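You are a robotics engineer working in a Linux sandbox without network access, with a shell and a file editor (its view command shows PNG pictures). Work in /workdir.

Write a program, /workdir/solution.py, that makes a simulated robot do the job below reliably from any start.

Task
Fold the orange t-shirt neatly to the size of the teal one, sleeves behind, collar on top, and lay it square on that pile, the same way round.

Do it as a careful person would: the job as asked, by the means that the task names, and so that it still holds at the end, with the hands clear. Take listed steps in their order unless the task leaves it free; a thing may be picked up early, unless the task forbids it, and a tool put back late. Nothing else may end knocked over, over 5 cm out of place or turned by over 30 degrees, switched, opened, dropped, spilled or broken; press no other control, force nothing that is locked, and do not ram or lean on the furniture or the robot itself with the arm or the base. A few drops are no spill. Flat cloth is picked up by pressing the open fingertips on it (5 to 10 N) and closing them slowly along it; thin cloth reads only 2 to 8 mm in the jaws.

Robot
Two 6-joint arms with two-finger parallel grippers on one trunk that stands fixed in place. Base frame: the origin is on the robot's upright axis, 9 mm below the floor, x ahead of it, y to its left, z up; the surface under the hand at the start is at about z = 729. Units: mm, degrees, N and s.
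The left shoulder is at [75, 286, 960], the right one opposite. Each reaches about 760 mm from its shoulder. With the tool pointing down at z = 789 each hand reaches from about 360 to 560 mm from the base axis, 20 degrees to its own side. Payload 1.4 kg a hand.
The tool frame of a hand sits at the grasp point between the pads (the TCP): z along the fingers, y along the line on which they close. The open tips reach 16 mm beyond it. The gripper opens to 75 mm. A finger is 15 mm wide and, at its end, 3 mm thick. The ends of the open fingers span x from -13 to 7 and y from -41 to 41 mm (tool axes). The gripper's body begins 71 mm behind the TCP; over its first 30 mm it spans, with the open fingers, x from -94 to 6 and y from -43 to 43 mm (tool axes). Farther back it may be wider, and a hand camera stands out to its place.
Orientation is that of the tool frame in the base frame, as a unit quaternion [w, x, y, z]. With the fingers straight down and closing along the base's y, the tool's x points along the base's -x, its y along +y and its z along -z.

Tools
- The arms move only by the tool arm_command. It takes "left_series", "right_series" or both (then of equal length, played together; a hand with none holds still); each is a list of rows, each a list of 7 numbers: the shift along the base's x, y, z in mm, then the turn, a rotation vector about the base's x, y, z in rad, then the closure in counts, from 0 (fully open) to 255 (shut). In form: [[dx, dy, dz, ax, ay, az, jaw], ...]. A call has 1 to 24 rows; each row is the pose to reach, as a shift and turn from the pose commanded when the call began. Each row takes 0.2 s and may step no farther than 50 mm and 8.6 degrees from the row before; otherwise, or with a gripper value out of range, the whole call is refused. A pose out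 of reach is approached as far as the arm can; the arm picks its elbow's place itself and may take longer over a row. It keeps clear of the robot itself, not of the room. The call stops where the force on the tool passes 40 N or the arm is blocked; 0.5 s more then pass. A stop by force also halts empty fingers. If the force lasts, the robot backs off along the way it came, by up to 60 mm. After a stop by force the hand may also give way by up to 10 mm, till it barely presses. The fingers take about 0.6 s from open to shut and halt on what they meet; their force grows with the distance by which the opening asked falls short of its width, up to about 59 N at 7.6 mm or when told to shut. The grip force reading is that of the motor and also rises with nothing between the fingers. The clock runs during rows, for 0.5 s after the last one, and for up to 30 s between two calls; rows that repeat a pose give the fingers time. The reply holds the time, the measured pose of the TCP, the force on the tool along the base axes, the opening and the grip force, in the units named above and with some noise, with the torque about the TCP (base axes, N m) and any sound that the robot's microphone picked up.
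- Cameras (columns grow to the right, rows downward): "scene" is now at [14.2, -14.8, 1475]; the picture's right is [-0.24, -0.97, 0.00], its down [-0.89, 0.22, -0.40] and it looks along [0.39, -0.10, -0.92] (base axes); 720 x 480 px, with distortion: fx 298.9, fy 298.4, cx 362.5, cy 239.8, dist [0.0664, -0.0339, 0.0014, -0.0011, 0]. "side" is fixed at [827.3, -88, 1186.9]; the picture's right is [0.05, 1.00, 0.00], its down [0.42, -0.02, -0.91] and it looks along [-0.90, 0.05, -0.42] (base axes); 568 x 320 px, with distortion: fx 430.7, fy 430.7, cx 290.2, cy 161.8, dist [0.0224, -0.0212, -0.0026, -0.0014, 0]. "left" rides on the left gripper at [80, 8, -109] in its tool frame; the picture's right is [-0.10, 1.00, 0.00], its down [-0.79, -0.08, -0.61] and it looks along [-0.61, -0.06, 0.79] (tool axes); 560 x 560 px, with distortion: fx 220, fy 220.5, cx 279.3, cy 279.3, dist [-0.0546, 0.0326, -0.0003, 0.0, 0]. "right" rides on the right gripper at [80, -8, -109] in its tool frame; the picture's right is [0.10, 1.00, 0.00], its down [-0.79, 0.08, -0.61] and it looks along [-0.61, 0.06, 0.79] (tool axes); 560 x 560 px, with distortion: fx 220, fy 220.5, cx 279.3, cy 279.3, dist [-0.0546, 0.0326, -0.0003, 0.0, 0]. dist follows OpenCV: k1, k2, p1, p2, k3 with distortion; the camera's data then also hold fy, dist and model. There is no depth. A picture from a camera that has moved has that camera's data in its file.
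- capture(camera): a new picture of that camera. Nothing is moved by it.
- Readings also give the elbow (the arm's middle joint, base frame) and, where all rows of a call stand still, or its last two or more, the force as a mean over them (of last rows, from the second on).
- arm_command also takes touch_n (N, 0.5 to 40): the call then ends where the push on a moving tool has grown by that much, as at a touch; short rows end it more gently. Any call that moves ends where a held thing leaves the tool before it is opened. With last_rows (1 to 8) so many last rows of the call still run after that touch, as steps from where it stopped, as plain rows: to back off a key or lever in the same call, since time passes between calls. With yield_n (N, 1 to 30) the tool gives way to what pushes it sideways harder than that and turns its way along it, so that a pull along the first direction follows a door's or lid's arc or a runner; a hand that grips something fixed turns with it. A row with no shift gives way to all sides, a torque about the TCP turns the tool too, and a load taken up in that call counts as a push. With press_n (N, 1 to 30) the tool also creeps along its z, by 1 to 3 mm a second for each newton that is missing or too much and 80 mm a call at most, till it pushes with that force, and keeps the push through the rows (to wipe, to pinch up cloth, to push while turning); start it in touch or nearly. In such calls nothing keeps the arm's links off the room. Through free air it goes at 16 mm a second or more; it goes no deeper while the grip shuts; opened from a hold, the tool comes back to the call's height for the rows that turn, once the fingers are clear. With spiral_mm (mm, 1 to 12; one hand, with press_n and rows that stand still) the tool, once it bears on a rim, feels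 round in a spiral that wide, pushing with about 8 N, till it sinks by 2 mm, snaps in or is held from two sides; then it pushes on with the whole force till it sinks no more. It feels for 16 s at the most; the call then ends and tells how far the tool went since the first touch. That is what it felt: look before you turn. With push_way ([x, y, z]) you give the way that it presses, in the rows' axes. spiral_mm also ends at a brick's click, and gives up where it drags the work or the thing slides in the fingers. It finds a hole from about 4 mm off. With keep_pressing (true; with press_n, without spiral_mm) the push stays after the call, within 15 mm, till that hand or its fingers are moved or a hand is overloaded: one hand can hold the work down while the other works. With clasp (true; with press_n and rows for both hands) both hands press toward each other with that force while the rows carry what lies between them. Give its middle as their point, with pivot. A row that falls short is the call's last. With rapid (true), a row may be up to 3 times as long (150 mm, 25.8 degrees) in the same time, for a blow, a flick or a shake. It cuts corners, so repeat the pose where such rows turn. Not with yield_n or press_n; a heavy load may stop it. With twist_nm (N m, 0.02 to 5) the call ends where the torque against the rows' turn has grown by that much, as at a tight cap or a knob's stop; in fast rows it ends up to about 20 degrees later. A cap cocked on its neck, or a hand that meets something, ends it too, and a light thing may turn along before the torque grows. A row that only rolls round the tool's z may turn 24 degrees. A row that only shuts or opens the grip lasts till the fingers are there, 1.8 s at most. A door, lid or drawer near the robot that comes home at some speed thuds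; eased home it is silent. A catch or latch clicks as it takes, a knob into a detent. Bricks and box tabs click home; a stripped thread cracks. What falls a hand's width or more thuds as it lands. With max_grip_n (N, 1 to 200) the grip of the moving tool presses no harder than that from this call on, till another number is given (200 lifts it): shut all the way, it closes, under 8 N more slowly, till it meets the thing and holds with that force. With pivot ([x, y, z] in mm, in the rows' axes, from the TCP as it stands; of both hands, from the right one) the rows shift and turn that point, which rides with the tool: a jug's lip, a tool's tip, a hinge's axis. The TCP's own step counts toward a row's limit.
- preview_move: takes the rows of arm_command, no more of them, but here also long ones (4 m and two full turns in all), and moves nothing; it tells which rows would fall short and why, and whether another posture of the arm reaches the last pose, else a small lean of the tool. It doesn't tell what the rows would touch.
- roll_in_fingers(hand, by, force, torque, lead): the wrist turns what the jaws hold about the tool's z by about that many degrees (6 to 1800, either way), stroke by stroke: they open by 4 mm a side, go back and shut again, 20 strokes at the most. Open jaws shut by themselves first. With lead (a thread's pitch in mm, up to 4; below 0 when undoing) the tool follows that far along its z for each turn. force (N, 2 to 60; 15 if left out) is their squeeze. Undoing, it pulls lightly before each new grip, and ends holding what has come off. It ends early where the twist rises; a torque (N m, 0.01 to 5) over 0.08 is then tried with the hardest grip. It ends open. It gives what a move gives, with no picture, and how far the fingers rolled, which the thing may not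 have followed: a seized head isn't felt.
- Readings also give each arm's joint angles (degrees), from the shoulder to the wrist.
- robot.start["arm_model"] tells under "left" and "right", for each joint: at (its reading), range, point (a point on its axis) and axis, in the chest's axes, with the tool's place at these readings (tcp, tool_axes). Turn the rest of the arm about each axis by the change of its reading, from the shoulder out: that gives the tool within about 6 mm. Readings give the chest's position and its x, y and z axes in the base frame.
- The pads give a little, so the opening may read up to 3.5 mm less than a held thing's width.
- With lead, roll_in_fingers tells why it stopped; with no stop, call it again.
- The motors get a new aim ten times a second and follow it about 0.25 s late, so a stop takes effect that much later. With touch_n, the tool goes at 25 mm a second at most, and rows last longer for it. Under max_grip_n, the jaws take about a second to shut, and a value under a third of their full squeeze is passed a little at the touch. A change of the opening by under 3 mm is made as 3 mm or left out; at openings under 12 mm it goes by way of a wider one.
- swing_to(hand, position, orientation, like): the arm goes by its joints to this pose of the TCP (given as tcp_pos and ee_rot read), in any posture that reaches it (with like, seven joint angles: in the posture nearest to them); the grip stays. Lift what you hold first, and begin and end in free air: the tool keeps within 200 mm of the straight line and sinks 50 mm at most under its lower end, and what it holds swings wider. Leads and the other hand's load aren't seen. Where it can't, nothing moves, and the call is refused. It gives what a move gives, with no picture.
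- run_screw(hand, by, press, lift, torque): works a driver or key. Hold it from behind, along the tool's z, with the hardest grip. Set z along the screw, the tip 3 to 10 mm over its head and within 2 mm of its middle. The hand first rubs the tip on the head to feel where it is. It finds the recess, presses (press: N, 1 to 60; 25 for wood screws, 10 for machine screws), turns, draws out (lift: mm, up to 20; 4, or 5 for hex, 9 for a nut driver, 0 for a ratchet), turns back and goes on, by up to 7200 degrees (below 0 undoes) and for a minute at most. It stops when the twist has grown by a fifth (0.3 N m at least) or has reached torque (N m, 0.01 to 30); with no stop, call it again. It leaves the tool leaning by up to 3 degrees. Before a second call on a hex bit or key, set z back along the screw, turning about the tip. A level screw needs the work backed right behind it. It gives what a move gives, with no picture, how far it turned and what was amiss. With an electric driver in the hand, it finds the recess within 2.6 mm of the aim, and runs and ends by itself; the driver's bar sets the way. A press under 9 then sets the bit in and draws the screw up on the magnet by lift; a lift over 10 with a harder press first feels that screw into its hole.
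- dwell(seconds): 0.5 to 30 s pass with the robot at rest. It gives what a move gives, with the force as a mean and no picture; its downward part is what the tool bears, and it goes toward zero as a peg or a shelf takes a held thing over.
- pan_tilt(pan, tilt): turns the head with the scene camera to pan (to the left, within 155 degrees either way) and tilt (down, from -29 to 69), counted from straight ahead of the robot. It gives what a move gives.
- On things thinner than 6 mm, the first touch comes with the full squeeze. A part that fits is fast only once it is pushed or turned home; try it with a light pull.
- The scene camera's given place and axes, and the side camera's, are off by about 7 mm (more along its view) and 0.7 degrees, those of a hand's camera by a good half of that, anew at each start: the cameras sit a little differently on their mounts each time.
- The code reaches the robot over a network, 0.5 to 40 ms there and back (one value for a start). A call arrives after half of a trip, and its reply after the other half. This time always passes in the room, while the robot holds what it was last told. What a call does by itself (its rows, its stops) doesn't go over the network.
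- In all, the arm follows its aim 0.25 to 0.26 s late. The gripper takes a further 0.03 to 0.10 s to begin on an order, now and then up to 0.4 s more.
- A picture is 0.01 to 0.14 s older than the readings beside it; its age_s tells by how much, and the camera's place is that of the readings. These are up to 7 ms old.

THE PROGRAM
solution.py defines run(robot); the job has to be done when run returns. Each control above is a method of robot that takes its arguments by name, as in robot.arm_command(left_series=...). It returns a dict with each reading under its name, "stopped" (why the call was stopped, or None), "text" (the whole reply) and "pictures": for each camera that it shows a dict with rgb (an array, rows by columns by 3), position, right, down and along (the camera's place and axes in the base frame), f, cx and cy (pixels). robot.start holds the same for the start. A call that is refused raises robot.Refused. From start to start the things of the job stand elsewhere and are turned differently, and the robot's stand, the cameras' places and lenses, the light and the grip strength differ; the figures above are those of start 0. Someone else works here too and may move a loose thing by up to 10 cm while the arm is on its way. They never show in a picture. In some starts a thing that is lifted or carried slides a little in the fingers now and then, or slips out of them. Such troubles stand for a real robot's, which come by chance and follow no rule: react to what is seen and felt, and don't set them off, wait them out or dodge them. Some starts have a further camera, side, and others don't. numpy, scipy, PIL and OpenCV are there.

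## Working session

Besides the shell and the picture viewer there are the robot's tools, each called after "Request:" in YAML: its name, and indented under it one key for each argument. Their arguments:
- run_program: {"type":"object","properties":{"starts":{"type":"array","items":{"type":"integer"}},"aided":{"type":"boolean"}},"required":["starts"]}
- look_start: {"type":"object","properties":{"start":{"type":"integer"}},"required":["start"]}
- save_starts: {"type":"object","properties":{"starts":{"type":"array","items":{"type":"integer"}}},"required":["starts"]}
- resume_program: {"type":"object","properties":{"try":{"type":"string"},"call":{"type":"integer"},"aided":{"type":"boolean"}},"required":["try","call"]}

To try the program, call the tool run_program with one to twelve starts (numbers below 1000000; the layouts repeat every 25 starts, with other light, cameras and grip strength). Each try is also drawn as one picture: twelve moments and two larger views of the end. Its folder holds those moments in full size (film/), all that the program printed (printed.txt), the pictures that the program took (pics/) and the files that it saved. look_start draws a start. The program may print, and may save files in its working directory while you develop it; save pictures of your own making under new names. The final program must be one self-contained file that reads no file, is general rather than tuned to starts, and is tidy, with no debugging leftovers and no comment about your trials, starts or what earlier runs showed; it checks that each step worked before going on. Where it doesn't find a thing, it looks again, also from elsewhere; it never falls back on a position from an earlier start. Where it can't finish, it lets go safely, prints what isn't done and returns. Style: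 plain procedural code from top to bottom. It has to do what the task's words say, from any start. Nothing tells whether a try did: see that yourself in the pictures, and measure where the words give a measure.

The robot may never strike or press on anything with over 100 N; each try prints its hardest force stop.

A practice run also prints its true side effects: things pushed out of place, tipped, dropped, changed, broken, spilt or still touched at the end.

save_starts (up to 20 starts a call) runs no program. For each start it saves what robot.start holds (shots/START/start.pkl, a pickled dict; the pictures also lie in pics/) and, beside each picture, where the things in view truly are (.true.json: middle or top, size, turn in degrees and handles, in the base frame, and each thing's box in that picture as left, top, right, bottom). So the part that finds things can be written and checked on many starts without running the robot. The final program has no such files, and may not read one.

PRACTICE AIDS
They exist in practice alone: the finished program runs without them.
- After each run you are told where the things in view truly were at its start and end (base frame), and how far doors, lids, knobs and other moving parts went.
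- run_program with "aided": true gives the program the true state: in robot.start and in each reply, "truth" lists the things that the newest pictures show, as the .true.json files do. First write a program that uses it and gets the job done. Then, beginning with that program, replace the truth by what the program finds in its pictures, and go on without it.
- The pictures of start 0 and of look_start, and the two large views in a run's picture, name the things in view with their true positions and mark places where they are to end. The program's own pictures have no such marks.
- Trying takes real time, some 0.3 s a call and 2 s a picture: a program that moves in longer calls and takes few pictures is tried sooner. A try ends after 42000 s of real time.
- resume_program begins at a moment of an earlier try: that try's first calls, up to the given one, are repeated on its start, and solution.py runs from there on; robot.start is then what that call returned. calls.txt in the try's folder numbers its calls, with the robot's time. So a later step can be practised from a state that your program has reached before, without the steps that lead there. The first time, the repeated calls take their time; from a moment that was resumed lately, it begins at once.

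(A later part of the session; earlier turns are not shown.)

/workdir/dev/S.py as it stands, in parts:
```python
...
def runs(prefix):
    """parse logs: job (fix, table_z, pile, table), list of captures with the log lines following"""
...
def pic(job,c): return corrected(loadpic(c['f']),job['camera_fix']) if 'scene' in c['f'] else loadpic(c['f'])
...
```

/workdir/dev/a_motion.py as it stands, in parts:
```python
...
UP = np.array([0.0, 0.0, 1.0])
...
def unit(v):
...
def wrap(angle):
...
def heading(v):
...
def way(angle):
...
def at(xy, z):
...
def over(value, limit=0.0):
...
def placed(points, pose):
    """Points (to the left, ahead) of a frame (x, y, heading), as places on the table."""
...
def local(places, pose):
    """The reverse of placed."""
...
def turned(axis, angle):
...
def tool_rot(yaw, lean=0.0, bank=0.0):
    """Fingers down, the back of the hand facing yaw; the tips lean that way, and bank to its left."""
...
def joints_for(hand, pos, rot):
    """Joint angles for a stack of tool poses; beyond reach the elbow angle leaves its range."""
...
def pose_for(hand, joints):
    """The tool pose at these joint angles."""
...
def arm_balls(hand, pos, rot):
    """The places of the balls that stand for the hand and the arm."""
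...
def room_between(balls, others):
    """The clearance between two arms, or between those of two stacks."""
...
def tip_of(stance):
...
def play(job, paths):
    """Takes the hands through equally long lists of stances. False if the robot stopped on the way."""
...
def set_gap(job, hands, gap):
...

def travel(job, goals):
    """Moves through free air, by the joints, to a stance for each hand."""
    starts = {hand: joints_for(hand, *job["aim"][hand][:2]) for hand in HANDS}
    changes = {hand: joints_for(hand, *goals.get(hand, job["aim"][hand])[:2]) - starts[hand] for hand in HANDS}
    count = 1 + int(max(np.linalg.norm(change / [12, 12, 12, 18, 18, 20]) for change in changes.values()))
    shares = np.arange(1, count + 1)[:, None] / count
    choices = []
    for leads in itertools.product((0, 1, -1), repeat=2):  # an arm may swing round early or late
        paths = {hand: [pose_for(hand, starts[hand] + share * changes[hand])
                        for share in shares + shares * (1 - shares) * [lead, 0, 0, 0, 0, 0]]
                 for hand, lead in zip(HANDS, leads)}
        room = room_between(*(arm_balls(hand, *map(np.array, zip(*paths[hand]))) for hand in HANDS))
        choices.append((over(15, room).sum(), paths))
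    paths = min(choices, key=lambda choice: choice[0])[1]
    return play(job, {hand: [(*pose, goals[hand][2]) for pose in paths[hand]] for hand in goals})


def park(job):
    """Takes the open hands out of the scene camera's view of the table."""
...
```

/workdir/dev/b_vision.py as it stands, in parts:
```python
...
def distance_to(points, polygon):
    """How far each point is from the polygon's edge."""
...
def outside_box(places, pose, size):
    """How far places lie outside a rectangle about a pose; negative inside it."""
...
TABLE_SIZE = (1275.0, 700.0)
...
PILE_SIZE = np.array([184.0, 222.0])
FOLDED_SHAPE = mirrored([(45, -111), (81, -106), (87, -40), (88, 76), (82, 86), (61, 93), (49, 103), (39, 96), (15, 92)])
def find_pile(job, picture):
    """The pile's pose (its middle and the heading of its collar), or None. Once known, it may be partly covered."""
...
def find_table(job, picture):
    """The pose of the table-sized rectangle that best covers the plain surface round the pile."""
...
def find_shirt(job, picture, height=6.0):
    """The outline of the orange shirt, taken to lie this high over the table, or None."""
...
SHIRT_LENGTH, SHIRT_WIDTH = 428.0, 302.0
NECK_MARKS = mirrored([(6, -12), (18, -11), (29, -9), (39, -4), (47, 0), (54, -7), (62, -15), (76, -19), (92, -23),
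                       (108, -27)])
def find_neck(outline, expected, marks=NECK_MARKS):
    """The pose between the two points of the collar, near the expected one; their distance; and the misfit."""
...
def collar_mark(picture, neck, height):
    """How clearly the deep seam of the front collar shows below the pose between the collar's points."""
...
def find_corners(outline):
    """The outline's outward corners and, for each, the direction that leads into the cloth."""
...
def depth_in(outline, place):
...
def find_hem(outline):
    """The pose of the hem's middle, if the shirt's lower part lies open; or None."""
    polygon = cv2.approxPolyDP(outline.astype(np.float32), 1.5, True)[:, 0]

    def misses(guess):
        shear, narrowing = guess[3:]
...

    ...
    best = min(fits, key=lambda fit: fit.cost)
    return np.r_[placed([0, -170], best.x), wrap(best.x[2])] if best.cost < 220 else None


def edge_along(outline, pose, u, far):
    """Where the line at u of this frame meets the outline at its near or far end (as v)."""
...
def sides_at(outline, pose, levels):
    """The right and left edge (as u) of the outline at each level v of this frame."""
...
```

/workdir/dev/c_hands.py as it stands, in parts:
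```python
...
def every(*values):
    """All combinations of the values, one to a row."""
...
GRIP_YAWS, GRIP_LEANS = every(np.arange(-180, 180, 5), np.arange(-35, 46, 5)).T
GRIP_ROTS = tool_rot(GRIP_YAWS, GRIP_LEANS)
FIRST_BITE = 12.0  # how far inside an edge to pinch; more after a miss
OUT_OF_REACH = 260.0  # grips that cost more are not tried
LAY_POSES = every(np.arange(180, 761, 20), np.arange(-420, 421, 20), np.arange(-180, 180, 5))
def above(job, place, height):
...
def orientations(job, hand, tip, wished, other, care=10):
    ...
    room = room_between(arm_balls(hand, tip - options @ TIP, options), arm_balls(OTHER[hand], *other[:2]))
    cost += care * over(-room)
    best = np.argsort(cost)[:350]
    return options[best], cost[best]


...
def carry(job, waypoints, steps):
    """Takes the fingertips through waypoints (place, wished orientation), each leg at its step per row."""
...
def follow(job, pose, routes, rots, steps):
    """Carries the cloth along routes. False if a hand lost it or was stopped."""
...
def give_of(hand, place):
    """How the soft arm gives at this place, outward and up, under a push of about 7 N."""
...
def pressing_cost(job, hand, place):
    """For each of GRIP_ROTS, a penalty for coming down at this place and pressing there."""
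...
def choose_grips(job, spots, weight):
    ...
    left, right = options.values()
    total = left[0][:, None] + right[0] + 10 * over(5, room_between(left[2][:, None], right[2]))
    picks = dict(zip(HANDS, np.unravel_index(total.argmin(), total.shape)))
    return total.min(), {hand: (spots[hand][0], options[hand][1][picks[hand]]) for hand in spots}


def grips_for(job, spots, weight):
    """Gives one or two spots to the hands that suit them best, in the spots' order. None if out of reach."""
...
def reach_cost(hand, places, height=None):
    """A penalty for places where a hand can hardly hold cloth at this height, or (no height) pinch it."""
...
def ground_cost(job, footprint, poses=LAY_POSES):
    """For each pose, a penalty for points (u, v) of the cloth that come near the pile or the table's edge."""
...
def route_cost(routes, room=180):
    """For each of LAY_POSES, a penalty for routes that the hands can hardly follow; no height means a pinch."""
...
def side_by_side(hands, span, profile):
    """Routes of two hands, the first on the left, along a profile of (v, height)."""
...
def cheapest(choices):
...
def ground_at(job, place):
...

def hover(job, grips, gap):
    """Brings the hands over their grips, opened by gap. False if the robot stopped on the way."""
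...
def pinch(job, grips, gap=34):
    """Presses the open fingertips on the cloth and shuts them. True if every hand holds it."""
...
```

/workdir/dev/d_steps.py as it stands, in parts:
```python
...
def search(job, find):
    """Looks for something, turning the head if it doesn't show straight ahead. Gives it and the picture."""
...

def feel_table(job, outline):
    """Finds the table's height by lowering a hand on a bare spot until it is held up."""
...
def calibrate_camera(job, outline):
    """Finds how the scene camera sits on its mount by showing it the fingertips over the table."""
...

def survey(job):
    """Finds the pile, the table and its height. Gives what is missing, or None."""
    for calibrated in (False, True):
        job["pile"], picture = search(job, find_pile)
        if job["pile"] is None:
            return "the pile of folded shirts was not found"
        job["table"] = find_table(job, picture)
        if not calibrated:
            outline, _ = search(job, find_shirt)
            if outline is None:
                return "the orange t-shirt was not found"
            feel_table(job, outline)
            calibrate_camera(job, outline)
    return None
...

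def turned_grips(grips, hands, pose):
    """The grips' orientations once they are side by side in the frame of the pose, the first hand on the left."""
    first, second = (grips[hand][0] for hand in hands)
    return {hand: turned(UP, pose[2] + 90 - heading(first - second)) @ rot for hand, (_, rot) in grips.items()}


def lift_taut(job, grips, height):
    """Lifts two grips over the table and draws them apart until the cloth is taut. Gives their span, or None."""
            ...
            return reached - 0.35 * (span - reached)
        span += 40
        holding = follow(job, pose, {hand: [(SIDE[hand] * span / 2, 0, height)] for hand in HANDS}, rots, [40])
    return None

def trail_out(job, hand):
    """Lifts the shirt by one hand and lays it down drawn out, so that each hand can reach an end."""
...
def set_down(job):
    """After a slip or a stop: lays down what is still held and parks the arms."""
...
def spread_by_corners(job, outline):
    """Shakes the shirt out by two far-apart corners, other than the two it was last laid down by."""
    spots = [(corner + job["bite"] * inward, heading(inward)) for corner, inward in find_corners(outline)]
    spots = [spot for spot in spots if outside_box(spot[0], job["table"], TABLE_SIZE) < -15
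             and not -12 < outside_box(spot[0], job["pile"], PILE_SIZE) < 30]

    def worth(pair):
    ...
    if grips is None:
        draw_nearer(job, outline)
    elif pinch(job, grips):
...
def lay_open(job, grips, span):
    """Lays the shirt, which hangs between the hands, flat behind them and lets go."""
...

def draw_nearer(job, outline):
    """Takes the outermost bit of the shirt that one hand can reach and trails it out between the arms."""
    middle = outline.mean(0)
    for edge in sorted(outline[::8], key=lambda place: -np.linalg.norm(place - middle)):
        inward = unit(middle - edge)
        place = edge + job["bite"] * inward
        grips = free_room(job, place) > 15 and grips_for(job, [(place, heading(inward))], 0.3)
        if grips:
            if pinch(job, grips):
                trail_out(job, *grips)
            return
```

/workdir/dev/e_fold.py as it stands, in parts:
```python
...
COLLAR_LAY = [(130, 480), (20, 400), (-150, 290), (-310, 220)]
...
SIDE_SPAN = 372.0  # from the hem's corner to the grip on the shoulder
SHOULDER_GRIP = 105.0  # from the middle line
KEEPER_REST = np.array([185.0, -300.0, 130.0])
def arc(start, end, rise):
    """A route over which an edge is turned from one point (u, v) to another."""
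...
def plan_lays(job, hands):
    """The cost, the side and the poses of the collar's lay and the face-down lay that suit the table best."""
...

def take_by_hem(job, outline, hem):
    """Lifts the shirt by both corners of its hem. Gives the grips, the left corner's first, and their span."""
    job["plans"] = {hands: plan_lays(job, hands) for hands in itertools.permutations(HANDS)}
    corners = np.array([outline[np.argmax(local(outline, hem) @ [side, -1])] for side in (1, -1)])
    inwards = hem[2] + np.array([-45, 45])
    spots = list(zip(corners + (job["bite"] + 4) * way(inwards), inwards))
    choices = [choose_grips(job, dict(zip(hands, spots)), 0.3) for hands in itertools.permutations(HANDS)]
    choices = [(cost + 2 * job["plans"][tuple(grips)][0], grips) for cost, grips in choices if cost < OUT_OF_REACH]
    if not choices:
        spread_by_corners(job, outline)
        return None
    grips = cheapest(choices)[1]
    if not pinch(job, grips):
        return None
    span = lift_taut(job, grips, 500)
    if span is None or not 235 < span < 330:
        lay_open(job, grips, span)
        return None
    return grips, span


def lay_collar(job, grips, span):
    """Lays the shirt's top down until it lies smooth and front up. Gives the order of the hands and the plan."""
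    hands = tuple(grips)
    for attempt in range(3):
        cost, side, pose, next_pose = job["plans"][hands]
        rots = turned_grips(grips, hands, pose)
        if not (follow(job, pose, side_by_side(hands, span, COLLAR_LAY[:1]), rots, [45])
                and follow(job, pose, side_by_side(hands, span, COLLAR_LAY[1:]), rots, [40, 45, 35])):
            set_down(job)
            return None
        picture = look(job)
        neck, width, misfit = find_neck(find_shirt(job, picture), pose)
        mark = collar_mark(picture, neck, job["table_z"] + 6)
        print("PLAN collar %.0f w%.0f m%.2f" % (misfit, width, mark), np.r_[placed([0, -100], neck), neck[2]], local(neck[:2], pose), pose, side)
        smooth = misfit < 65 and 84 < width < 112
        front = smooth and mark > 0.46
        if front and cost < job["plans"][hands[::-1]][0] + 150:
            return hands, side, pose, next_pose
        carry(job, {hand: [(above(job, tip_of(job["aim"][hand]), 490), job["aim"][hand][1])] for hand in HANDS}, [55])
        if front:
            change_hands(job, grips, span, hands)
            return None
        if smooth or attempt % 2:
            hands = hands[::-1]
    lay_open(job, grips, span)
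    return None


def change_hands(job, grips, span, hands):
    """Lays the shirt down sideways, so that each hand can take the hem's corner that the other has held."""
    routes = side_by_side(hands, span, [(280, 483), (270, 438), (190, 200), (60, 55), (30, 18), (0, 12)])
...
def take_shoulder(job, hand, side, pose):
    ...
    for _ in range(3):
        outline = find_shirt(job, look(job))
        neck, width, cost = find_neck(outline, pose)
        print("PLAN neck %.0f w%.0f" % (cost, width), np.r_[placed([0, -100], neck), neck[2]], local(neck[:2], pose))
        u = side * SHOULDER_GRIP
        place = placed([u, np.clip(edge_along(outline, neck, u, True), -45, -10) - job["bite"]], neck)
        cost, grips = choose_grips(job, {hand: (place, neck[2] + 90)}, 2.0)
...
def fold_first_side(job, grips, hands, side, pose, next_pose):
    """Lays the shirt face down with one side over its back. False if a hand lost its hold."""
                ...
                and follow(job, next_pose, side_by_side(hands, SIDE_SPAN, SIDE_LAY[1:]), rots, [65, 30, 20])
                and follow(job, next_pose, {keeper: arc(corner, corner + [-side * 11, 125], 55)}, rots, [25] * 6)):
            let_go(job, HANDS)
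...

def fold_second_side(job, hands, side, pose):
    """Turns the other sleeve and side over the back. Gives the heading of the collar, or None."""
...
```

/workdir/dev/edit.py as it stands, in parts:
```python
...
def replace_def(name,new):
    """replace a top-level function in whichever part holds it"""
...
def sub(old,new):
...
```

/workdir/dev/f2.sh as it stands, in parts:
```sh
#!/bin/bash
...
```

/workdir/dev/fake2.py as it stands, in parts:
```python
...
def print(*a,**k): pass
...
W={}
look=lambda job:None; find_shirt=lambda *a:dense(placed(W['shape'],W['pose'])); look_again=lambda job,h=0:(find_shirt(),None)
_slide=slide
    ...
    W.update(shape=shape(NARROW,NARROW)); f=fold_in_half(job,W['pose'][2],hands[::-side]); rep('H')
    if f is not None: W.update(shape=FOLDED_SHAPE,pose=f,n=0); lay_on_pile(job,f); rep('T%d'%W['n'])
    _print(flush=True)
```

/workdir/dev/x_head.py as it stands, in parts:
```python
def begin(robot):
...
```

View /workdir/tmp/m.png

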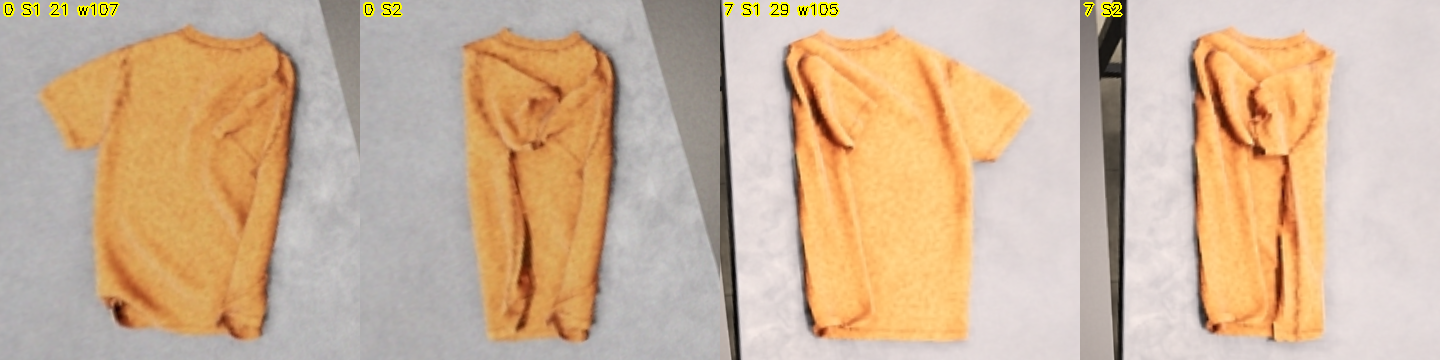

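```bash
cd /workdir/dev; cat > v10.py <<'E'
from S import *
for r in ('034','035','018'):
  for j in runs(r):
    for k,c in enumerate(j['steps']):
        if not c['truth'] or 'scene' not in c['f']: continue
        o=find_shirt(j,pic(j,c))
        if o is None: continue
        h=find_hem(o)
        if h is None: continue
        cs=np.array([o[np.argmax(local(o,h)@[s,-1])] for s in(1,-1)]); T=np.array(c['truth'][0])[:,:2]
        d=np.linalg.norm(cs[:,None]-T,axis=-1)
        print(r,j['n'],k,'A%.0f L%.0f W%.0f'%(cv2.contourArea(o.astype(np.float32))/1000,local(o,h)[:,1].max(),np.linalg.norm(cs[0]-cs[1])),d.argmin(1),d.min(1).round(),end=' | ')
E
python3 v10.py | sed 's/\. */ /g; s/ \+/ /g'
```

```text
034 0 1 A100 L311 W300 [0 1] [2 6 ] | 034 0 3 A97 L438 W299 [1 0] [22 22 ] | 034 0 4 A115 L378 W312 [0 1] [38 42 ] | 034 0 5 A86 L290 W280 [1 0] [14 8 ] | 034 1 1 A92 L297 W298 [0 1] [ 2 12 ] | 034 1 2 A121 L388 W310 [1 0] [27 35 ] | 034 1 3 A125 L394 W304 [1 0] [22 28 ] | 034 1 4 A123 L393 W299 [1 0] [28 23 ] | 034 1 5 A127 L398 W294 [1 0] [28 23 ] | 034 3 1 A106 L325 W288 [0 1] [1 3 ] | 034 3 2 A124 L403 W294 [1 0] [38 28 ] | 034 3 3 A134 L414 W294 [1 0] [43 25 ] | 034 3 4 A111 L330 W314 [0 1] [3 1 ] | 034 3 5 A129 L409 W314 [1 0] [30 31 ] | 034 4 5 A101 L369 W297 [0 1] [5 5 ] | 034 7 1 A96 L298 W292 [0 1] [8 4 ] | 034 7 2 A129 L397 W308 [1 0] [27 30 ] | 034 7 3 A129 L409 W300 [1 0] [19 25 ] | 034 7 4 A98 L299 W292 [0 1] [9 9 ] | 034 7 5 A130 L406 W304 [1 0] [33 23 ] | 034 9 1 A94 L286 W300 [0 1] [ 8 12 ] | 034 9 2 A120 L384 W314 [1 0] [31 25 ] | 034 9 3 A97 L296 W303 [0 1] [10 7 ] | 034 9 4 A117 L393 W314 [1 0] [22 22 ] | 034 12 1 A92 L280 W300 [0 1] [ 4 10 ] | 034 12 4 A100 L303 W298 [1 0] [7 0 ] | 034 12 5 A127 L408 W300 [0 1] [21 23 ] | 034 14 1 A100 L308 W304 [0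 1] [1 8 ] | 034 14 2 A124 L404 W306 [1 0] [35 1 ] | 034 14 3 A122 L395 W294 [1 0] [31 9 ] | 034 14 4 A95 L327 W302 [0 1] [6 8 ] | 034 14 5 A130 L408 W310 [1 0] [35 12 ] | 034 17 2 A95 L309 W292 [0 1] [12 10 ] | 034 17 3 A121 L394 W293 [1 0] [25 19 ] | 034 17 5 A104 L322 W293 [0 1] [9 9 ] | 034 20 1 A99 L292 W288 [0 1] [12 5 ] | 034 21 2 A100 L296 W294 [0 1] [3 4 ] | 034 21 3 A122 L403 W312 [1 0] [28 27 ] | 034 21 4 A120 L393 W301 [1 0] [23 24 ] | 034 22 1 A99 L318 W299 [0 1] [4 7 ] | 034 22 2 A127 L392 W312 [1 0] [34 19 ] | 034 22 3 A128 L398 W308 [1 0] [32 24 ] | 034 22 4 A122 L387 W307 [1 0] [37 28 ] | 034 22 5 A123 L386 W306 [1 0] [35 28 ] | 035 0 1 A101 L319 W300 [0 1] [4 6 ] | 035 0 2 A108 L382 W295 [1 0] [26 18 ] | 035 0 3 A52 L227 W231 [3 2] [ 63 151 ] | 035 1 1 A90 L287 W295 [0 1] [1 5 ] | 035 1 2 A116 L375 W314 [1 0] [20 40 ] | 035 1 3 A112 L359 W307 [1 0] [14 37 ] | 035 3 1 A106 L322 W294 [0 1] [6 2 ] | 035 3 2 A113 L377 W308 [1 0] [37 39 ] | 035 3 3 A108 L358 W305 [1 0] [41 33 ] | 035 3 4 A42 L201 W191 [3 2] [ 57 113 ] | 035 4 1 A55 L288 W207 [1 3] [112 8 ] | 035 7 1 A98 L291 W293 [0 1] [0 4 ] | 035 9 1 A98 L297 W290 [0 1] [ 3 11 ] | 035 9 2 A89 L339 W290 [0 1] [7 6 ] | 035 12 1 A85 L285 W287 [0 1] [1 5 ] | 035 12 3 A91 L406 W227 [1 2] [164 62 ] | 035 14 1 A59 L249 W255 [0 2] [102 29 ] | 035 14 2 A67 L313 W227 [1 3] [106 14 ] | 035 20 1 A97 L290 W292 [0 1] [17 8 ] | 035 21 1 A100 L304 W292 [0 1] [11 6 ] | 035 22 1 A99 L315 W300 [0 1] [ 4 10 ] | 035 22 2 A122 L391 W280 [0 1] [19 2 ] | 018 0 1 A96 L313 W298 [0 1] [5 5 ] | 018 0 2 A71 L277 W284 [3 0] [68 6 ] | 018 0 3 A71 L276 W284 [3 0] [68 6 ] | 018 0 5 A82 L421 W204 [2 3] [ 41 162 ] | 018 2 1 A96 L302 W228 [0 1] [ 1 36 ] | 018 2 2 A65 L274 W288 [3 0] [47 54 ] | 018 2 3 A65 L273 W288 [3 0] [47 54 ] | 018 2 4 A65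 L274 W288 [3 0] [47 54 ] | 018 3 1 A104 L317 W296 [0 1] [4 6 ] | 018 3 3 A94 L440 W216 [0 1] [48 76 ] | 018 3 8 A92 L430 W220 [2 2] [154 90 ] | 018 4 1 A98 L307 W287 [0 1] [1 6 ] | 018 4 2 A85 L350 W304 [2 3] [73 63 ] | 018 6 1 A99 L304 W299 [0 1] [5 1 ] | 018 6 2 A88 L339 W278 [2 3] [50 98 ] | 018 10 1 A96 L296 W303 [0 1] [3 7 ] | 018 10 2 A85 L327 W286 [2 3] [12 50 ] | 018 12 1 A89 L280 W292 [0 1] [2 1 ] | 018 14 1 A99 L302 W305 [0 1] [3 2 ] | 018 14 7 A104 L316 W314 [0 1] [4 3 ] | 018 20 1 A65 L285 W267 [0 2] [35 5 ] | 018 20 2 A66 L312 W224 [2 3] [185 16 ] | 018 20 4 A51 L218 W299 [3 0] [ 72 101 ] | 018 20 5 A53 L221 W295 [3 0] [ 67 102 ] | 018 20 6 A52 L215 W293 [3 0] [ 53 105 ] | 018 20 7 A52 L222 W297 [3 0] [ 60 104 ] | 018 20 8 A53 L224 W284 [3 0] [ 62 107 ] | 018 20 10 A42 L209 W214 [1 2] [49 65 ] | 018 22 1 A99 L315 W298 [0 1] [6 8 ] | 018 22 2 A77 L291 W304 [3 0] [71 58 ] | 
```

```bash
cd /workdir/dev
cat > /tmp/ed.py <<'E'
import sys; sys.path.insert(0,'/workdir/dev')
from edit import *
sub('''    """The pose of the hem's middle, if the shirt's lower part lies open; or None."""
''','''    """The pose of the hem's middle, if the shirt's lower part lies open; or None."""
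    if cv2.contourArea(outline.astype(np.float32)) < 0.65 * SHIRT_LENGTH * SHIRT_WIDTH:
        return None
''')
sub('''    return np.r_[placed([0, -170], best.x), wrap(best.x[2])] if best.cost < 220 else None
''','''    hem = np.r_[placed([0, -170], best.x), wrap(best.x[2])]
    left, right = hem_corners(outline, hem)
    return hem if best.cost < 220 and abs(np.linalg.norm(left - right) - SHIRT_WIDTH) < 28 else None


def hem_corners(outline, hem):
    return np.array([outline[np.argmax(local(outline, hem) @ [side, -1])] for side in (1, -1)])
''')
sub('''    cost += care * over(-room)
''','''    cost += care * (over(-room) + 0.3 * over(CLEARANCE, room))
''')
sub('''FIRST_BITE = 12.0 ''','''CLEARANCE = 22.0  # between the arms
FIRST_BITE = 12.0 ''')
sub('''    total = left[0][:, None] + right[0] + 10 * over(5, room_between(left[2][:, None], right[2]))
''','''    total = left[0][:, None] + right[0] + 10 * over(CLEARANCE, room_between(left[2][:, None], right[2]))
    if len(spots) == 2:
        total += 4 * over(spots["right"][0][1] - spots["left"][0][1], 70)
''')
replace_def('travel','''
def travel(job, goals):
    """Moves through free air, by the joints, to a stance for each hand."""
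    starts = {hand: joints_for(hand, *job["aim"][hand][:2]) for hand in HANDS}
    changes = {hand: joints_for(hand, *goals.get(hand, job["aim"][hand])[:2]) - starts[hand] for hand in HANDS}
    count = 1 + int(max(np.linalg.norm(change / [12, 12, 12, 18, 18, 20]) for change in changes.values()))
    shares = np.arange(1, count + 1)[:, None] / count
    # An arm may swing round, and roll its wrist, early or late on the way.
    timings = [shares + shares * (1 - shares) * [swing, 0, 0, 0, 0, roll]
               for swing, roll in itertools.product((0, 1, -1), repeat=2)]
    paths = {hand: [[pose_for(hand, starts[hand] + share * changes[hand]) for share in timing] for timing in timings]
             for hand in HANDS}
    left, right = (np.array([arm_balls(hand, *map(np.array, zip(*path))) for path in paths[hand]]) for hand in HANDS)
    cost = (over(30, room_between(left[:, None], right)) ** 2).sum(-1)
    picks = dict(zip(HANDS, np.unravel_index(cost.argmin(), cost.shape)))
    return play(job, {hand: [(*pose, goals[hand][2]) for pose in paths[hand][picks[hand]]] for hand in goals})
''')
replace_def('turned_grips','''
def turned_grips(grips, hands, pose):
    """The grips' orientations, set upright, once they are side by side in the pose's frame, the first on the left."""
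    turn = pose[2] + 90 - heading(grips[hands[0]][0] - grips[hands[1]][0])
    return {hand: tool_rot(heading(rot[:, 1]) - 90 + turn) for hand, (_, rot) in grips.items()}
''')
sub('''        span += 40
        holding''','''        span += 40
        rots = {hand: job["aim"][hand][1] for hand in HANDS}
        holding''')
sub('''    spots = [(corner + job["bite"] * inward, heading(inward)) for corner, inward in find_corners(outline)]''',
    '''    spots = [(corner + (job["bite"] + 6) * inward, heading(inward)) for corner, inward in find_corners(outline)]''')
sub('''    spots = [spot for spot in spots if outside_box(spot[0], job["table"], TABLE_SIZE) < -15
             and not -12 < outside_box(spot[0], job["pile"], PILE_SIZE) < 30]
''','''    spots = [spot for spot in spots if firm_ground(job, spot[0])]
''')
sub('''def hover(job''','''def firm_ground(job, place):
    """Whether a hand can press here, clear of the edges of the table and the pile."""
    return outside_box(place, job["table"], TABLE_SIZE) < -15 and not -20 < outside_box(place, job["pile"], PILE_SIZE) < 30


def hover(job''')
replace_def('draw_nearer','''
def draw_nearer(job, outline):
    """Takes the outermost bit of the shirt that one hand can reach and trails it out between the arms."""
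    middle = outline.mean(0)
    edges = sorted(outline[::8], key=lambda place: -np.linalg.norm(place - middle))
    for deeper, edge in itertools.product((6, 40), edges):
        inward = unit(middle - edge)
        place = edge + (job["bite"] + deeper) * inward
        grips = firm_ground(job, place) and grips_for(job, [(place, heading(inward))], 0.3)
        if grips:
            if pinch(job, grips):
                trail_out(job, *grips)
            return
''')
replace_def('look_again','')
sub('''def feel_table(''','''def see_shirt(job, height=6.0):
    """The outline of the shirt, taken to lie this high, and the picture. Also notes where the pile is now."""
    outline, picture = search(job, lambda job, picture: find_shirt(job, picture, height))
    if outline is None:
        raise LookupError("the orange t-shirt was not found")
    if all(job["aim"][hand][2] > 0 for hand in HANDS) and depth_in(outline, job["pile"][:2]) < -40:
        pile = find_pile(job, picture)
        job["pile"] = job["pile"] if pile is None else pile
    return outline, picture


def feel_table(''')
replace_def('survey','''
def survey(job):
    """Finds the pile, the table and its height."""
    for calibrated in (False, True):
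        job["pile"], picture = search(job, find_pile)
        if job["pile"] is None:
            raise LookupError("the pile of folded shirts was not found")
        job["table"] = find_table(job, picture)
        if not calibrated:
            outline, _ = see_shirt(job)
            feel_table(job, outline)
            calibrate_camera(job, outline)
''')
replace_def('take_by_hem','''
def take_by_hem(job, outline, hem):
    """Lifts the shirt by both corners of its hem. Gives the grips, the left corner's first, and their span."""
    job["plans"] = {hands: plan_lays(job, hands) for hands in itertools.permutations(HANDS)}
    inwards = hem[2] + np.array([-45, 45])
    spots = list(zip(hem_corners(outline, hem) + (job["bite"] + 8) * way(inwards), inwards))
    choices = [choose_grips(job, dict(zip(hands, spots)), 0.3) for hands in itertools.permutations(HANDS)]
    choices = [(cost + 2 * job["plans"][tuple(grips)][0], grips) for cost, grips in choices if cost < OUT_OF_REACH]
    if not choices or not all(firm_ground(job, place) for place, _ in spots):
        spread_by_corners(job, outline)
        return None
    grips = cheapest(choices)[1]
    if not pinch(job, grips):
        return None
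    span = lift_taut(job, grips, 500)
    if span is None or not 255 < span < 330:
        lay_open(job, grips, span)
        return None
    return grips, span
''')
replace_def('lay_collar','''
def lay_collar(job, grips, span):
    """Lays the shirt's top down until it lies smooth and front up. Gives the order of the hands and the plan."""
    hands = tuple(grips)
    for attempt in range(4):
        cost, side, pose, next_pose = job["plans"][hands]
        upright = turned_grips(grips, hands, pose)
        splayed = {hand: turned(at(way(pose[2]), 0), tilt) @ upright[hand] for hand, tilt in zip(hands, (-25, 25))}
        if not (follow(job, pose, side_by_side(hands, span, COLLAR_LAY[:1]), upright, [45])
                and follow(job, pose, side_by_side(hands, span, COLLAR_LAY[1:]), splayed, [40, 45, 35])):
            set_down(job)
            return None
        outline, picture = see_shirt(job)
        neck, width, misfit = find_neck(outline, pose)
        mark = collar_mark(picture, neck, job["table_z"] + 6)
        print("PLAN collar %.0f w%.0f m%.2f" % (misfit, width, mark), np.r_[placed([0, -100], neck), neck[2]], local(neck[:2], pose), pose, side)
        front = misfit < 60 and 84 < width < 116 and mark > 0.5
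        if front and cost < job["plans"][hands[::-1]][0] + 150:
            return hands, side, pose, next_pose
        carry(job, {hand: [(above(job, tip_of(job["aim"][hand]), 490), upright[hand])] for hand in HANDS}, [55])
        if front:
            change_hands(job, grips, span, hands)
            return None
        if misfit > 110 and attempt > 0:
            break
        if mark < 0.4:
            hands = hands[::-1]
    lay_open(job, grips, span)
    return None
''')
sub('''        outline = find_shirt(job, look(job))
        neck, width, cost = find_neck(outline, pose)''','''        outline, _ = see_shirt(job)
        neck, width, cost = find_neck(outline, pose)''')
sub('SHOULDER_GRIP = 105.0','SHOULDER_GRIP = 102.0')
sub('''-45, -10) - job["bite"]], neck)''','''-45, -10) - job["bite"] - 3], neck)''')
sub('corner + [-side * 11, 125]','corner + [-side * 2, 130]')
E
python3 /tmp/ed.py; python3 - <<'E'
s=open('/workdir/dev/e_fold.py').read()
s=s[:s.index('def fold_second_side')]
s+='''def measure_half_folded(outline, side, pose):
    """Of the shirt as the face-down lay at this pose leaves it: the neck's pose, and how far from it the fold is."""
    expected = np.r_[placed([-side * 230, 90], pose), pose[2] - side * 95]
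    neck, _, misfit = find_neck(outline, expected, NECK_MARKS[side * NECK_MARKS[:, 0] > -70])
    corner = outline[np.argmax(local(outline, neck) @ [side, -1])]
    neck[2] = heading(neck[:2] - corner + side * SHIRT_WIDTH / 2 * way(neck[2] + 90))
    fold = -(side * sides_at(outline, neck, [-60, -110, -160, -210])).min(1)
    print("PLAN S1 %.0f" % misfit, np.r_[placed([side * 60, -210], neck), neck[2]], fold, local(corner, neck))
    sound = misfit < 60 and local(corner, neck)[1] < 45 - SHIRT_LENGTH and 62 < fold.mean() < 104
    return neck, (fold.mean() if sound else None)


def fold_second_side(job, hands, side, pose):
    """Turns the other sleeve and side over the back. Gives the heading of the collar, or None."""
    keeper, other = hands[::side]
    for _ in range(3):
        outline, _ = see_shirt(job)
        neck, first_fold = measure_half_folded(outline, side, pose)
        if first_fold is None:
            break
        points = local(outline, neck) * [side, 1]
        tip, corner = (points[np.argmax(points @ outward)] for outward in ([1, 0.45], [1, -1]))
        starts = {other: tip - job["bite"] * np.array([1.4, 0.8]), keeper: corner - job["bite"] * np.array([1.4, -1.0])}
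        folds = {other: V["mirror"] + 0.6 * (86 - first_fold), keeper: 90}
        cost, grips = choose_grips(job, {hand: (placed(start * [side, 1], neck), neck[2] + 90)
                                         for hand, start in starts.items()}, 0.3)
        if cost < OUT_OF_REACH and pinch(job, grips, 32):
            rots = {hand: rot for hand, (_, rot) in grips.items()}
            ends = {hand: np.array([2 * folds[hand] - u, v]) for hand, (u, v) in starts.items()}
            ends[other] += V["shift"]
            routes = {hand: arc(start, ends[hand], 0.85 * (start[0] - folds[hand])) * [side, 1, 1]
                      for hand, start in starts.items()}
            sweeps = {hand: [(side * (u - V["sweep"]), v, height) for height in (V["sweep_h"], 60)] for hand, (u, v) in ends.items()}
            done = follow(job, neck, routes, rots, [25] * 6)
            if done:
                set_gap(job, HANDS, 20)
                follow(job, neck, sweeps, rots, [15, 25])
            let_go(job, HANDS, 20)
            return neck[2] if done else None
    return None


# ---------------------------------------------------------------- folding in half

HALF_SPAN = 120.0
HALF_FOLD = [(-50, 60), (-85, 140), (-150, 190), (-230, 180), (-320, 110), (-385, 45), (-402, 30)]
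UNCURL = [(-450, 30), (-455, 70)]
STRIP_MARKS = [(0, -85), (0, -335)]  # where the strip is pressed to slide it
STRIP_MIDDLE, FOLDED_MIDDLE = (0, -210), (0, -335)
BESIDE_PILE = 245.0  # from the pile's middle to that of the folded shirt before it is drawn up


def measure_strip(outline, collar):
    """The pose of the strip's collar end, in line with the middles of both its ends; None if it is no neat strip."""
    pose = np.r_[outline.mean(0), collar]
    levels = np.array([-395.0, -370, -345, -110, -85, -60])
    for _ in range(3):
        pose[:2] = placed([0, local(outline, pose)[:, 1].max()], pose)
        slope, offset = np.polyfit(levels, sides_at(outline, pose, levels).mean(1), 1)
        pose = np.r_[placed([offset, 0], pose), pose[2] + np.degrees(np.arctan(slope))]
    width, length = np.ptp(local(outline, pose), axis=0)
    print("PLAN strip %.0f %.0f" % (width, length), np.r_[placed([0, -210], pose), pose[2]], np.ptp(sides_at(outline, pose, np.arange(-60, -401, -40)), axis=1))
    return pose if 150 < width < 210 and abs(length - SHIRT_LENGTH) < 35 else None


def between(start, goal, share, pivot=(0.0, 0.0)):
    """The pose part of the way to the goal, if the point pivot of the frame goes straight."""
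    angle = start[..., 2] + share * wrap(goal[..., 2] - start[..., 2])
    middle = (1 - share) * placed(pivot, start) + share * placed(pivot, goal)
    origin = placed(np.negative(pivot), np.concatenate([middle, angle[..., None]], -1))
    return np.concatenate([origin, angle[..., None]], -1)


def pressing_rots(job, hand, mark, poses):
    """The cost and the orientations in which a hand stays on a point of the cloth as this passes through poses."""
    places = placed(mark, poses)
    turns = np.round((poses[:, 2] - poses[0, 2]) / 5).astype(int)
    order = np.array([np.roll(np.arange(len(GRIP_ROTS)).reshape(-1, 72), -turn, 1) for turn in turns])
    costs = np.array([pressing_cost(job, hand, place)[picks] for place, picks in zip(places, order)])
    total = costs.min(1).mean(0) + 0.1 * abs(wrap(2 * (GRIP_YAWS[:72] - poses[0, 2])))
    yaw = total.argmin()
    return total[yaw], [GRIP_ROTS[picks[cost[:, yaw].argmin(), yaw]] for picks, cost in zip(order, costs)]


def slide(job, marks, poses):
    """Presses open fingertips on points of the folded shirt and slides it, as it lies, through the poses."""
    waypoints = {}
    for hand, mark in marks.items():
        places, rots = placed(mark, poses), pressing_rots(job, hand, mark, poses)[1]
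        ground = ground_at(job, places[0])
        waypoints[hand] = ([(above(job, places[0], ground + 40), rots[0])]
                           + [(above(job, place, ground + 8) - 0.3 * give_of(hand, place), rot)
                              for place, rot in zip(places, rots)]
                           + [(above(job, places[-1], ground + height), rots[-1]) for height in (6, 40, 130)])
    grips = {hand: (points[0][0][:2], points[0][1]) for hand, points in waypoints.items()}
    if hover(job, grips, 75) and carry(job, waypoints, [40, 10] + [15] * (len(poses) - 1) + [2, 18, 50]):
        park(job)
    else:
        let_go(job, marks, 75)


def beside_pile(job):
    """The pile's side (1 is its left) that faces the middle of the table, and the folded shirt's pose there."""
    side = 1 if local(job["table"][:2], job["pile"])[0] > 0 else -1
    return side, np.r_[placed([side * BESIDE_PILE, 0], job["pile"]), job["pile"][2]]


def plan_half_fold(job, strip, marks):
    """The best pose of the strip for carrying its collar away from the robot, over its hem."""
    footprint = every([-95, 0, 95], np.linspace(0, -440, 5))
    beside = beside_pile(job)[1]
    cost = (route_cost(side_by_side(HANDS[::-1], HALF_SPAN, [(-35, 0), HALF_FOLD[-1], UNCURL[0]]), 116)
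            + 0.5 * route_cost({hand: [(*mark, 0)] for hand, mark in marks.items()}, 140)
            + 0.5 * abs(wrap(LAY_POSES[:, 2] - 180)) + 10 * over(abs(wrap(LAY_POSES[:, 2] - strip[2])), 125)
            + 0.15 * np.linalg.norm(placed(FOLDED_MIDDLE, LAY_POSES) - beside[:2], axis=-1))
    for share, weight in ((0.25, 2), (0.5, 2), (0.75, 2), (1, 6)):
        cost += weight * ground_cost(job, footprint, between(strip, LAY_POSES, share, STRIP_MIDDLE))
    return LAY_POSES[cost.argmin()]


def fold_in_half(job, collar, ends):
    """Slides the strip to where both hands have room and folds it in half. Gives the collar's new heading, or None."""
    marks = dict(zip(ends, STRIP_MARKS))
    strip = measure_strip(see_shirt(job, 12)[0], collar)
    if strip is None:
        return None
    goal = plan_half_fold(job, strip, marks)
    slide(job, marks, np.array([between(strip, goal, share, STRIP_MIDDLE) for share in np.linspace(0, 1, 8)]))
    for _ in range(3):
        outline, _ = see_shirt(job, 12)
        strip = measure_strip(outline, goal[2])
        if strip is None:
            break
        spots = {hand: (placed([u, edge_along(outline, strip, u, True) - job["bite"] - V["deep"]], strip), strip[2])
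                 for hand, u in zip(HANDS, (-HALF_SPAN / 2, HALF_SPAN / 2))}
        cost, grips = choose_grips(job, spots, 1.0)
        if cost < OUT_OF_REACH and pinch(job, grips, V["gap"]):
            rots = {hand: rot for hand, (_, rot) in grips.items()}
            done = follow(job, strip, side_by_side(HANDS[::-1], HALF_SPAN, V["half"]), rots, [30] * len(V["half"]))
            if done:
                set_gap(job, HANDS, 20)
                follow(job, strip, side_by_side(HANDS[::-1], HALF_SPAN, UNCURL), rots, [15, 25])
            let_go(job, HANDS, 20)
            return strip[2] + 180 if done else None
    return None


# ---------------------------------------------------------------- stacking

def measure_folded(outline, collar):
    """The pose and size of the folded shirt whose collar points about this way, and how far anything sticks out."""
    def misses(guess):
        return distance_to(local(outline[::3], guess), FOLDED_SHAPE * guess[3:] / PILE_SIZE)

    fits = [least_squares(misses, np.r_[outline.mean(0), collar + turn, PILE_SIZE], loss="soft_l1", f_scale=3, max_nfev=40)
            for turn in (-25, 0, 25)]
    best = min(fits, key=lambda fit: fit.cost).x
    return best[:3], best[3:], outside_box(outline, best, best[3:]).max()


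def slide_folded(job, start, goal):
    """Slides the folded shirt toward the goal, clear of the pile, as far as one hand can take it."""
    poses = np.array([between(start, goal, share) for share in np.linspace(0, 1, 10)])
    points = local(poses[1:, :2], job["pile"])
    outward = points - np.clip(points, -PILE_SIZE / 2, PILE_SIZE / 2)
    poses[1:, :2] = placed(points + over(150, np.linalg.norm(outward, axis=-1, keepdims=True)) * unit(outward), job["pile"])
    _, hand, count = cheapest((pressing_rots(job, hand, (0, 0), poses[:count])[0] - 15 * count, hand, count)
                              for hand in HANDS for count in (10, 7, 4))
    slide(job, {hand: (0, 0)}, poses[:count])
    return poses[count - 1]


def draw_onto_pile(job, folded, size):
    """Pinches the edge next to the pile through all layers and draws the shirt up on top."""
    pile, side = job["pile"], beside_pile(job)[0]
    u = 22 - size[0] / 2
    place = placed([side * u, 0], folded)
    cost, hand, grips = cheapest((cost + reach_cost(hand, placed([side * u, 0], pile), 60), hand, grips) for hand in HANDS
                                 for cost, grips in [choose_grips(job, {hand: (place, folded[2] + 90)}, 1.0)])
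    if not pinch(job, grips, 60):
        return False
    start, aside = local(place, pile) * [side, 1]
    route = [(start - 10, aside, 50), (start - 50, 0, 105), (40, 0, 115), (u + 40, 0, 100), (u + 2, 0, 70), (u, 0, 58)]
    rot = turned(UP, pile[2] - folded[2]) @ grips[hand][1]
    follow(job, pile, {hand: np.multiply(route, [side, 1, 1])}, {hand: rot}, [20] * len(route))
    seq(job, "held")
    let_go(job, [hand], 45)
    return True


def lay_on_pile(job, collar):
    """Brings the folded shirt beside the pile and from there on top of it. False if it isn't neat enough for that."""
    for attempt in range(8):
        folded, size, jut = measure_folded(see_shirt(job, 12)[0], collar)
        beside = beside_pile(job)[1]
        miss = np.r_[local(folded[:2], beside), wrap(folded[2] - beside[2])]
        print("PLAN packet %.0f %.0f %.0f" % (*size, jut), folded, miss)
        if np.any(abs(size - PILE_SIZE) > 32) or jut > 20:
            break
        if np.any(abs(miss) > [40, 20, 6]) and attempt < 5:
            collar = slide_folded(job, folded, beside)[2]
        elif draw_onto_pile(job, folded, size):
            return True
    return False
'''
open('/workdir/dev/e_fold.py','w').write(s)
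E
cat > x_full.py <<'E'

HIGH=HALF_FOLD
LOW=[(-55,45),(-100,85),(-170,105),(-250,100),(-330,72),(-385,42),(-402,30)]
V=dict(mirror=102,shift=(0,0),sweep=45,sweep_h=22,deep=8,gap=34,half=LOW)

def once(job):
    for _ in range(6):
        if job["reply"]["clock"]>150: return
        outline, picture = see_shirt(job); print('STEP')
        hem, job["hem"] = find_hem(outline) if job["hem"] is None else job["hem"], None
        if hem is None:
            spread_by_corners(job, outline); continue
        hold = take_by_hem(job, outline, hem)
        plan = hold and lay_collar(job, *hold)
        if not plan or not fold_first_side(job, hold[0], *plan): continue
        hands, side, _, pose = plan
        print('STATE',hands,side,pose.tolist())
        collar = fold_second_side(job, hands, side, pose)
        if collar is None: return print('BAD S2')
        collar = fold_in_half(job, collar, hands[::-side])
        if collar is None: return print('BAD H4')
        if not lay_on_pile(job, collar): return print('BAD packet')
        return result(job,'T')

def run(robot):
    import os; print(os.getcwd())
    job=begin(robot)
    k=int(job['rng'].integers(2))
    if k: V.update(shift=(-6,45),deep=14,gap=48)
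    print('OK variant',k)
    once(job)
E
sed -i 's/^look=lambda job:None;.*/see_shirt=lambda job,h=0:(dense(placed(W["shape"],W["pose"])),None); seq=lambda *a:0; exec(open("x_full.py").read().split("def once")[0])/; s/W.update(shape=FOLDED_SHAPE,pose=f,n=0)/W.update(shape=FOLDED_SHAPE,pose=np.r_[placed([0,-335],W["pose"]),f],n=0); _print(W["pose"].astype(int),end="")/' fake2.py; time ./f2.sh "[0,1,2,7,8,9,12,13,15,16,17,19,20,21]"
```

```text
 0 a | S1 c[4] r24 j-29 t[28,0] | S2 c[8] r74 j5 t[21,0] | H c[44] r19 j5 t[47,41] [553  -9 355]| T1 c[346,5] r367 j12 t[0] 
 0 t | S1 c[23] r41 j-57 t[0,0] | S2 c[16] r121 j6 t[0,20] | H c[42] r19 j6 t[47,41] [553 -50   5]| T1 c[346,5] r385 j12 t[0] 
 1 a | S1 c[4] r24 j-29 t[28,0] | S2 c[8] r74 j5 t[21,0] | H c[45] r19 j5 t[57,41] [553 -29 355]| T1 c[4,8] r87 j5 t[50] 
 1 t | S1 c[23] r41 j-54 t[0,0] | S2 c[32] r43 j5 t[25,15] | H c[45] r19 j4 t[57,53] [573  29   5]| T1 c[4,8] r87 j5 t[50] 
 2 a | S1 c[4] r22 j-27 t[42,14] | S2 c[8] r69 j5 t[35,14] | H c[39] r21 j5 t[50,41] [554 -14 340]| T1 c[10,10] r72 j5 t[30] 
 7 a | S1 c[4] r24 j-27 t[28,0] | S2 c[8] r71 j5 t[28,0] | H c[37] r22 j4 t[53,36] [570  72 330]| T1 c[30,3] r186 j8 t[0] 
 7 t | S1 c[23] r35 j4 t[0,0] | S2 c[32] r136 j8 t[25,5] | H c[37] r20 j4 t[59,36] [570  52 330]| T1 c[30,3] r186 j10 t[0] 
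 8 a | S1 c[4] r24 j-27 t[0,28] | S2 c[8] r71 j6 t[0,28] | H c[42] r19 j4 t[47,41] [553 -50   5]| T1 c[60,16] r393 j4 t[24] 
 8 t | S1 c[23] r35 j4 t[0,0] | S2 c[30] r64 j4 t[15,20] | H c[41] r20 j4 t[41,36] [549 -21  10]| T1 c[60,16] r385 j5 t[24] 
 9 a | S1 c[6] r21 j-39 t[28,14] | S2 c[8] r74 j5 t[28,7] | H c[40] r19 j6 t[50,41] [563 -26 345]| T1 c[1,8] r116 j5 t[31] 
12 a | S1 c[5] r22 j-28 t[28,14] | S2 c[13] r98 j4 t[21,21] | H c[39] r22 j4 t[41,50] [554 185 340]| T1 c[6,55] r260 j4 t[28] 
13 a | S1 c[4] r24 j-27 t[0,28] | S2 c[8] r74 j7 t[0,21] | H c[45] r19 j5 t[57,41] [555 -39   0]| T1 c[31,12] r80 j5 t[63] 
13 t | S1 c[23] r35 j-54 t[0,0] | S2 c[28] r63 j5 t[20,20] | H c[45] r20 j5 t[53,36] [553 -69 355]| T1 c[31,12] r80 j5 t[63] 
15 a | S1 c[4] r24 j-27 t[28,0] | S2 c[8] r74 j7 t[21,0] | H c[42] r20 j4 t[50,43] [593  -9 355]| T1 c[9883,3] r358 j5 t[28] 
15 t | S1 c[23] r35 j-54 t[0,0] | S2 c[16] r121 j10 t[0,20] | H c[36] r22 j6 t[36,59] [574 -67  34]| T1 c[9883,3] r402 j5 t[28] 
16 a | S1 c[4] r30 j-23 t[21,21] | S2 c[13] r104 j5 t[14,28] | H c[66] r26 j4 t[36,43] [530 212 330]| T1 c[19,3033] r368 j4 t[70] 
16 t | S1 c[17] r57 j4 t[0,0] | S2 c[30] r64 j4 t[20,15] | H c[66] r26 j4 t[36,43] [530 212 330]| T1 c[19,3033] r368 j4 t[70] 
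17 a | S1 c[8] r23 j-47 t[28,21] | S2 c[8] r76 j5 t[28,14] | H c[42] r21 j4 t[56,59] [613  10 355]| T1 c[20,6] r85 j8 t[30] 
19 a | S1 c[7] r18 j-27 t[14,14] | S2 c[14] r89 j4 t[7,21] | H c[62] r21 j4 t[41,20] [496  63 315]| T1 c[17,8230] r382 j4 t[56] 
19 t | S1 c[23] r44 j4 t[0,7] | S2 c[47] r50 j4 t[27,25] | H c[62] r21 j4 t[41,20] [496  63 315]| T1 c[17,8230] r382 j4 t[56] 
20 t | S1 c[18] r58 j5 t[0,0] | S2 c[24] r98 j4 t[12,20] | H c[72] r19 j5 t[50,20] [475 -76 310]| T1 c[9,3573] r308 j6 t[49] 
21 a | S1 c[5] r17 j-25 t[28,0] | S2 c[8] r65 j5 t[21,7] | H c[37] r21 j5 t[53,49] [590 132 330]| T1 c[6,7] r363 j4 t[5] 
21 t | S1 c[10] r49 j4 t[0,13] | S2 c[33] r64 j5 t[20,15] | H c[40] r21 j4 t[65,42] [596 104 320]| T1 c[6,7] r363 j4 t[5] 
real	2m51.515s
user	4m48.568s
sys	0m14.969s
```

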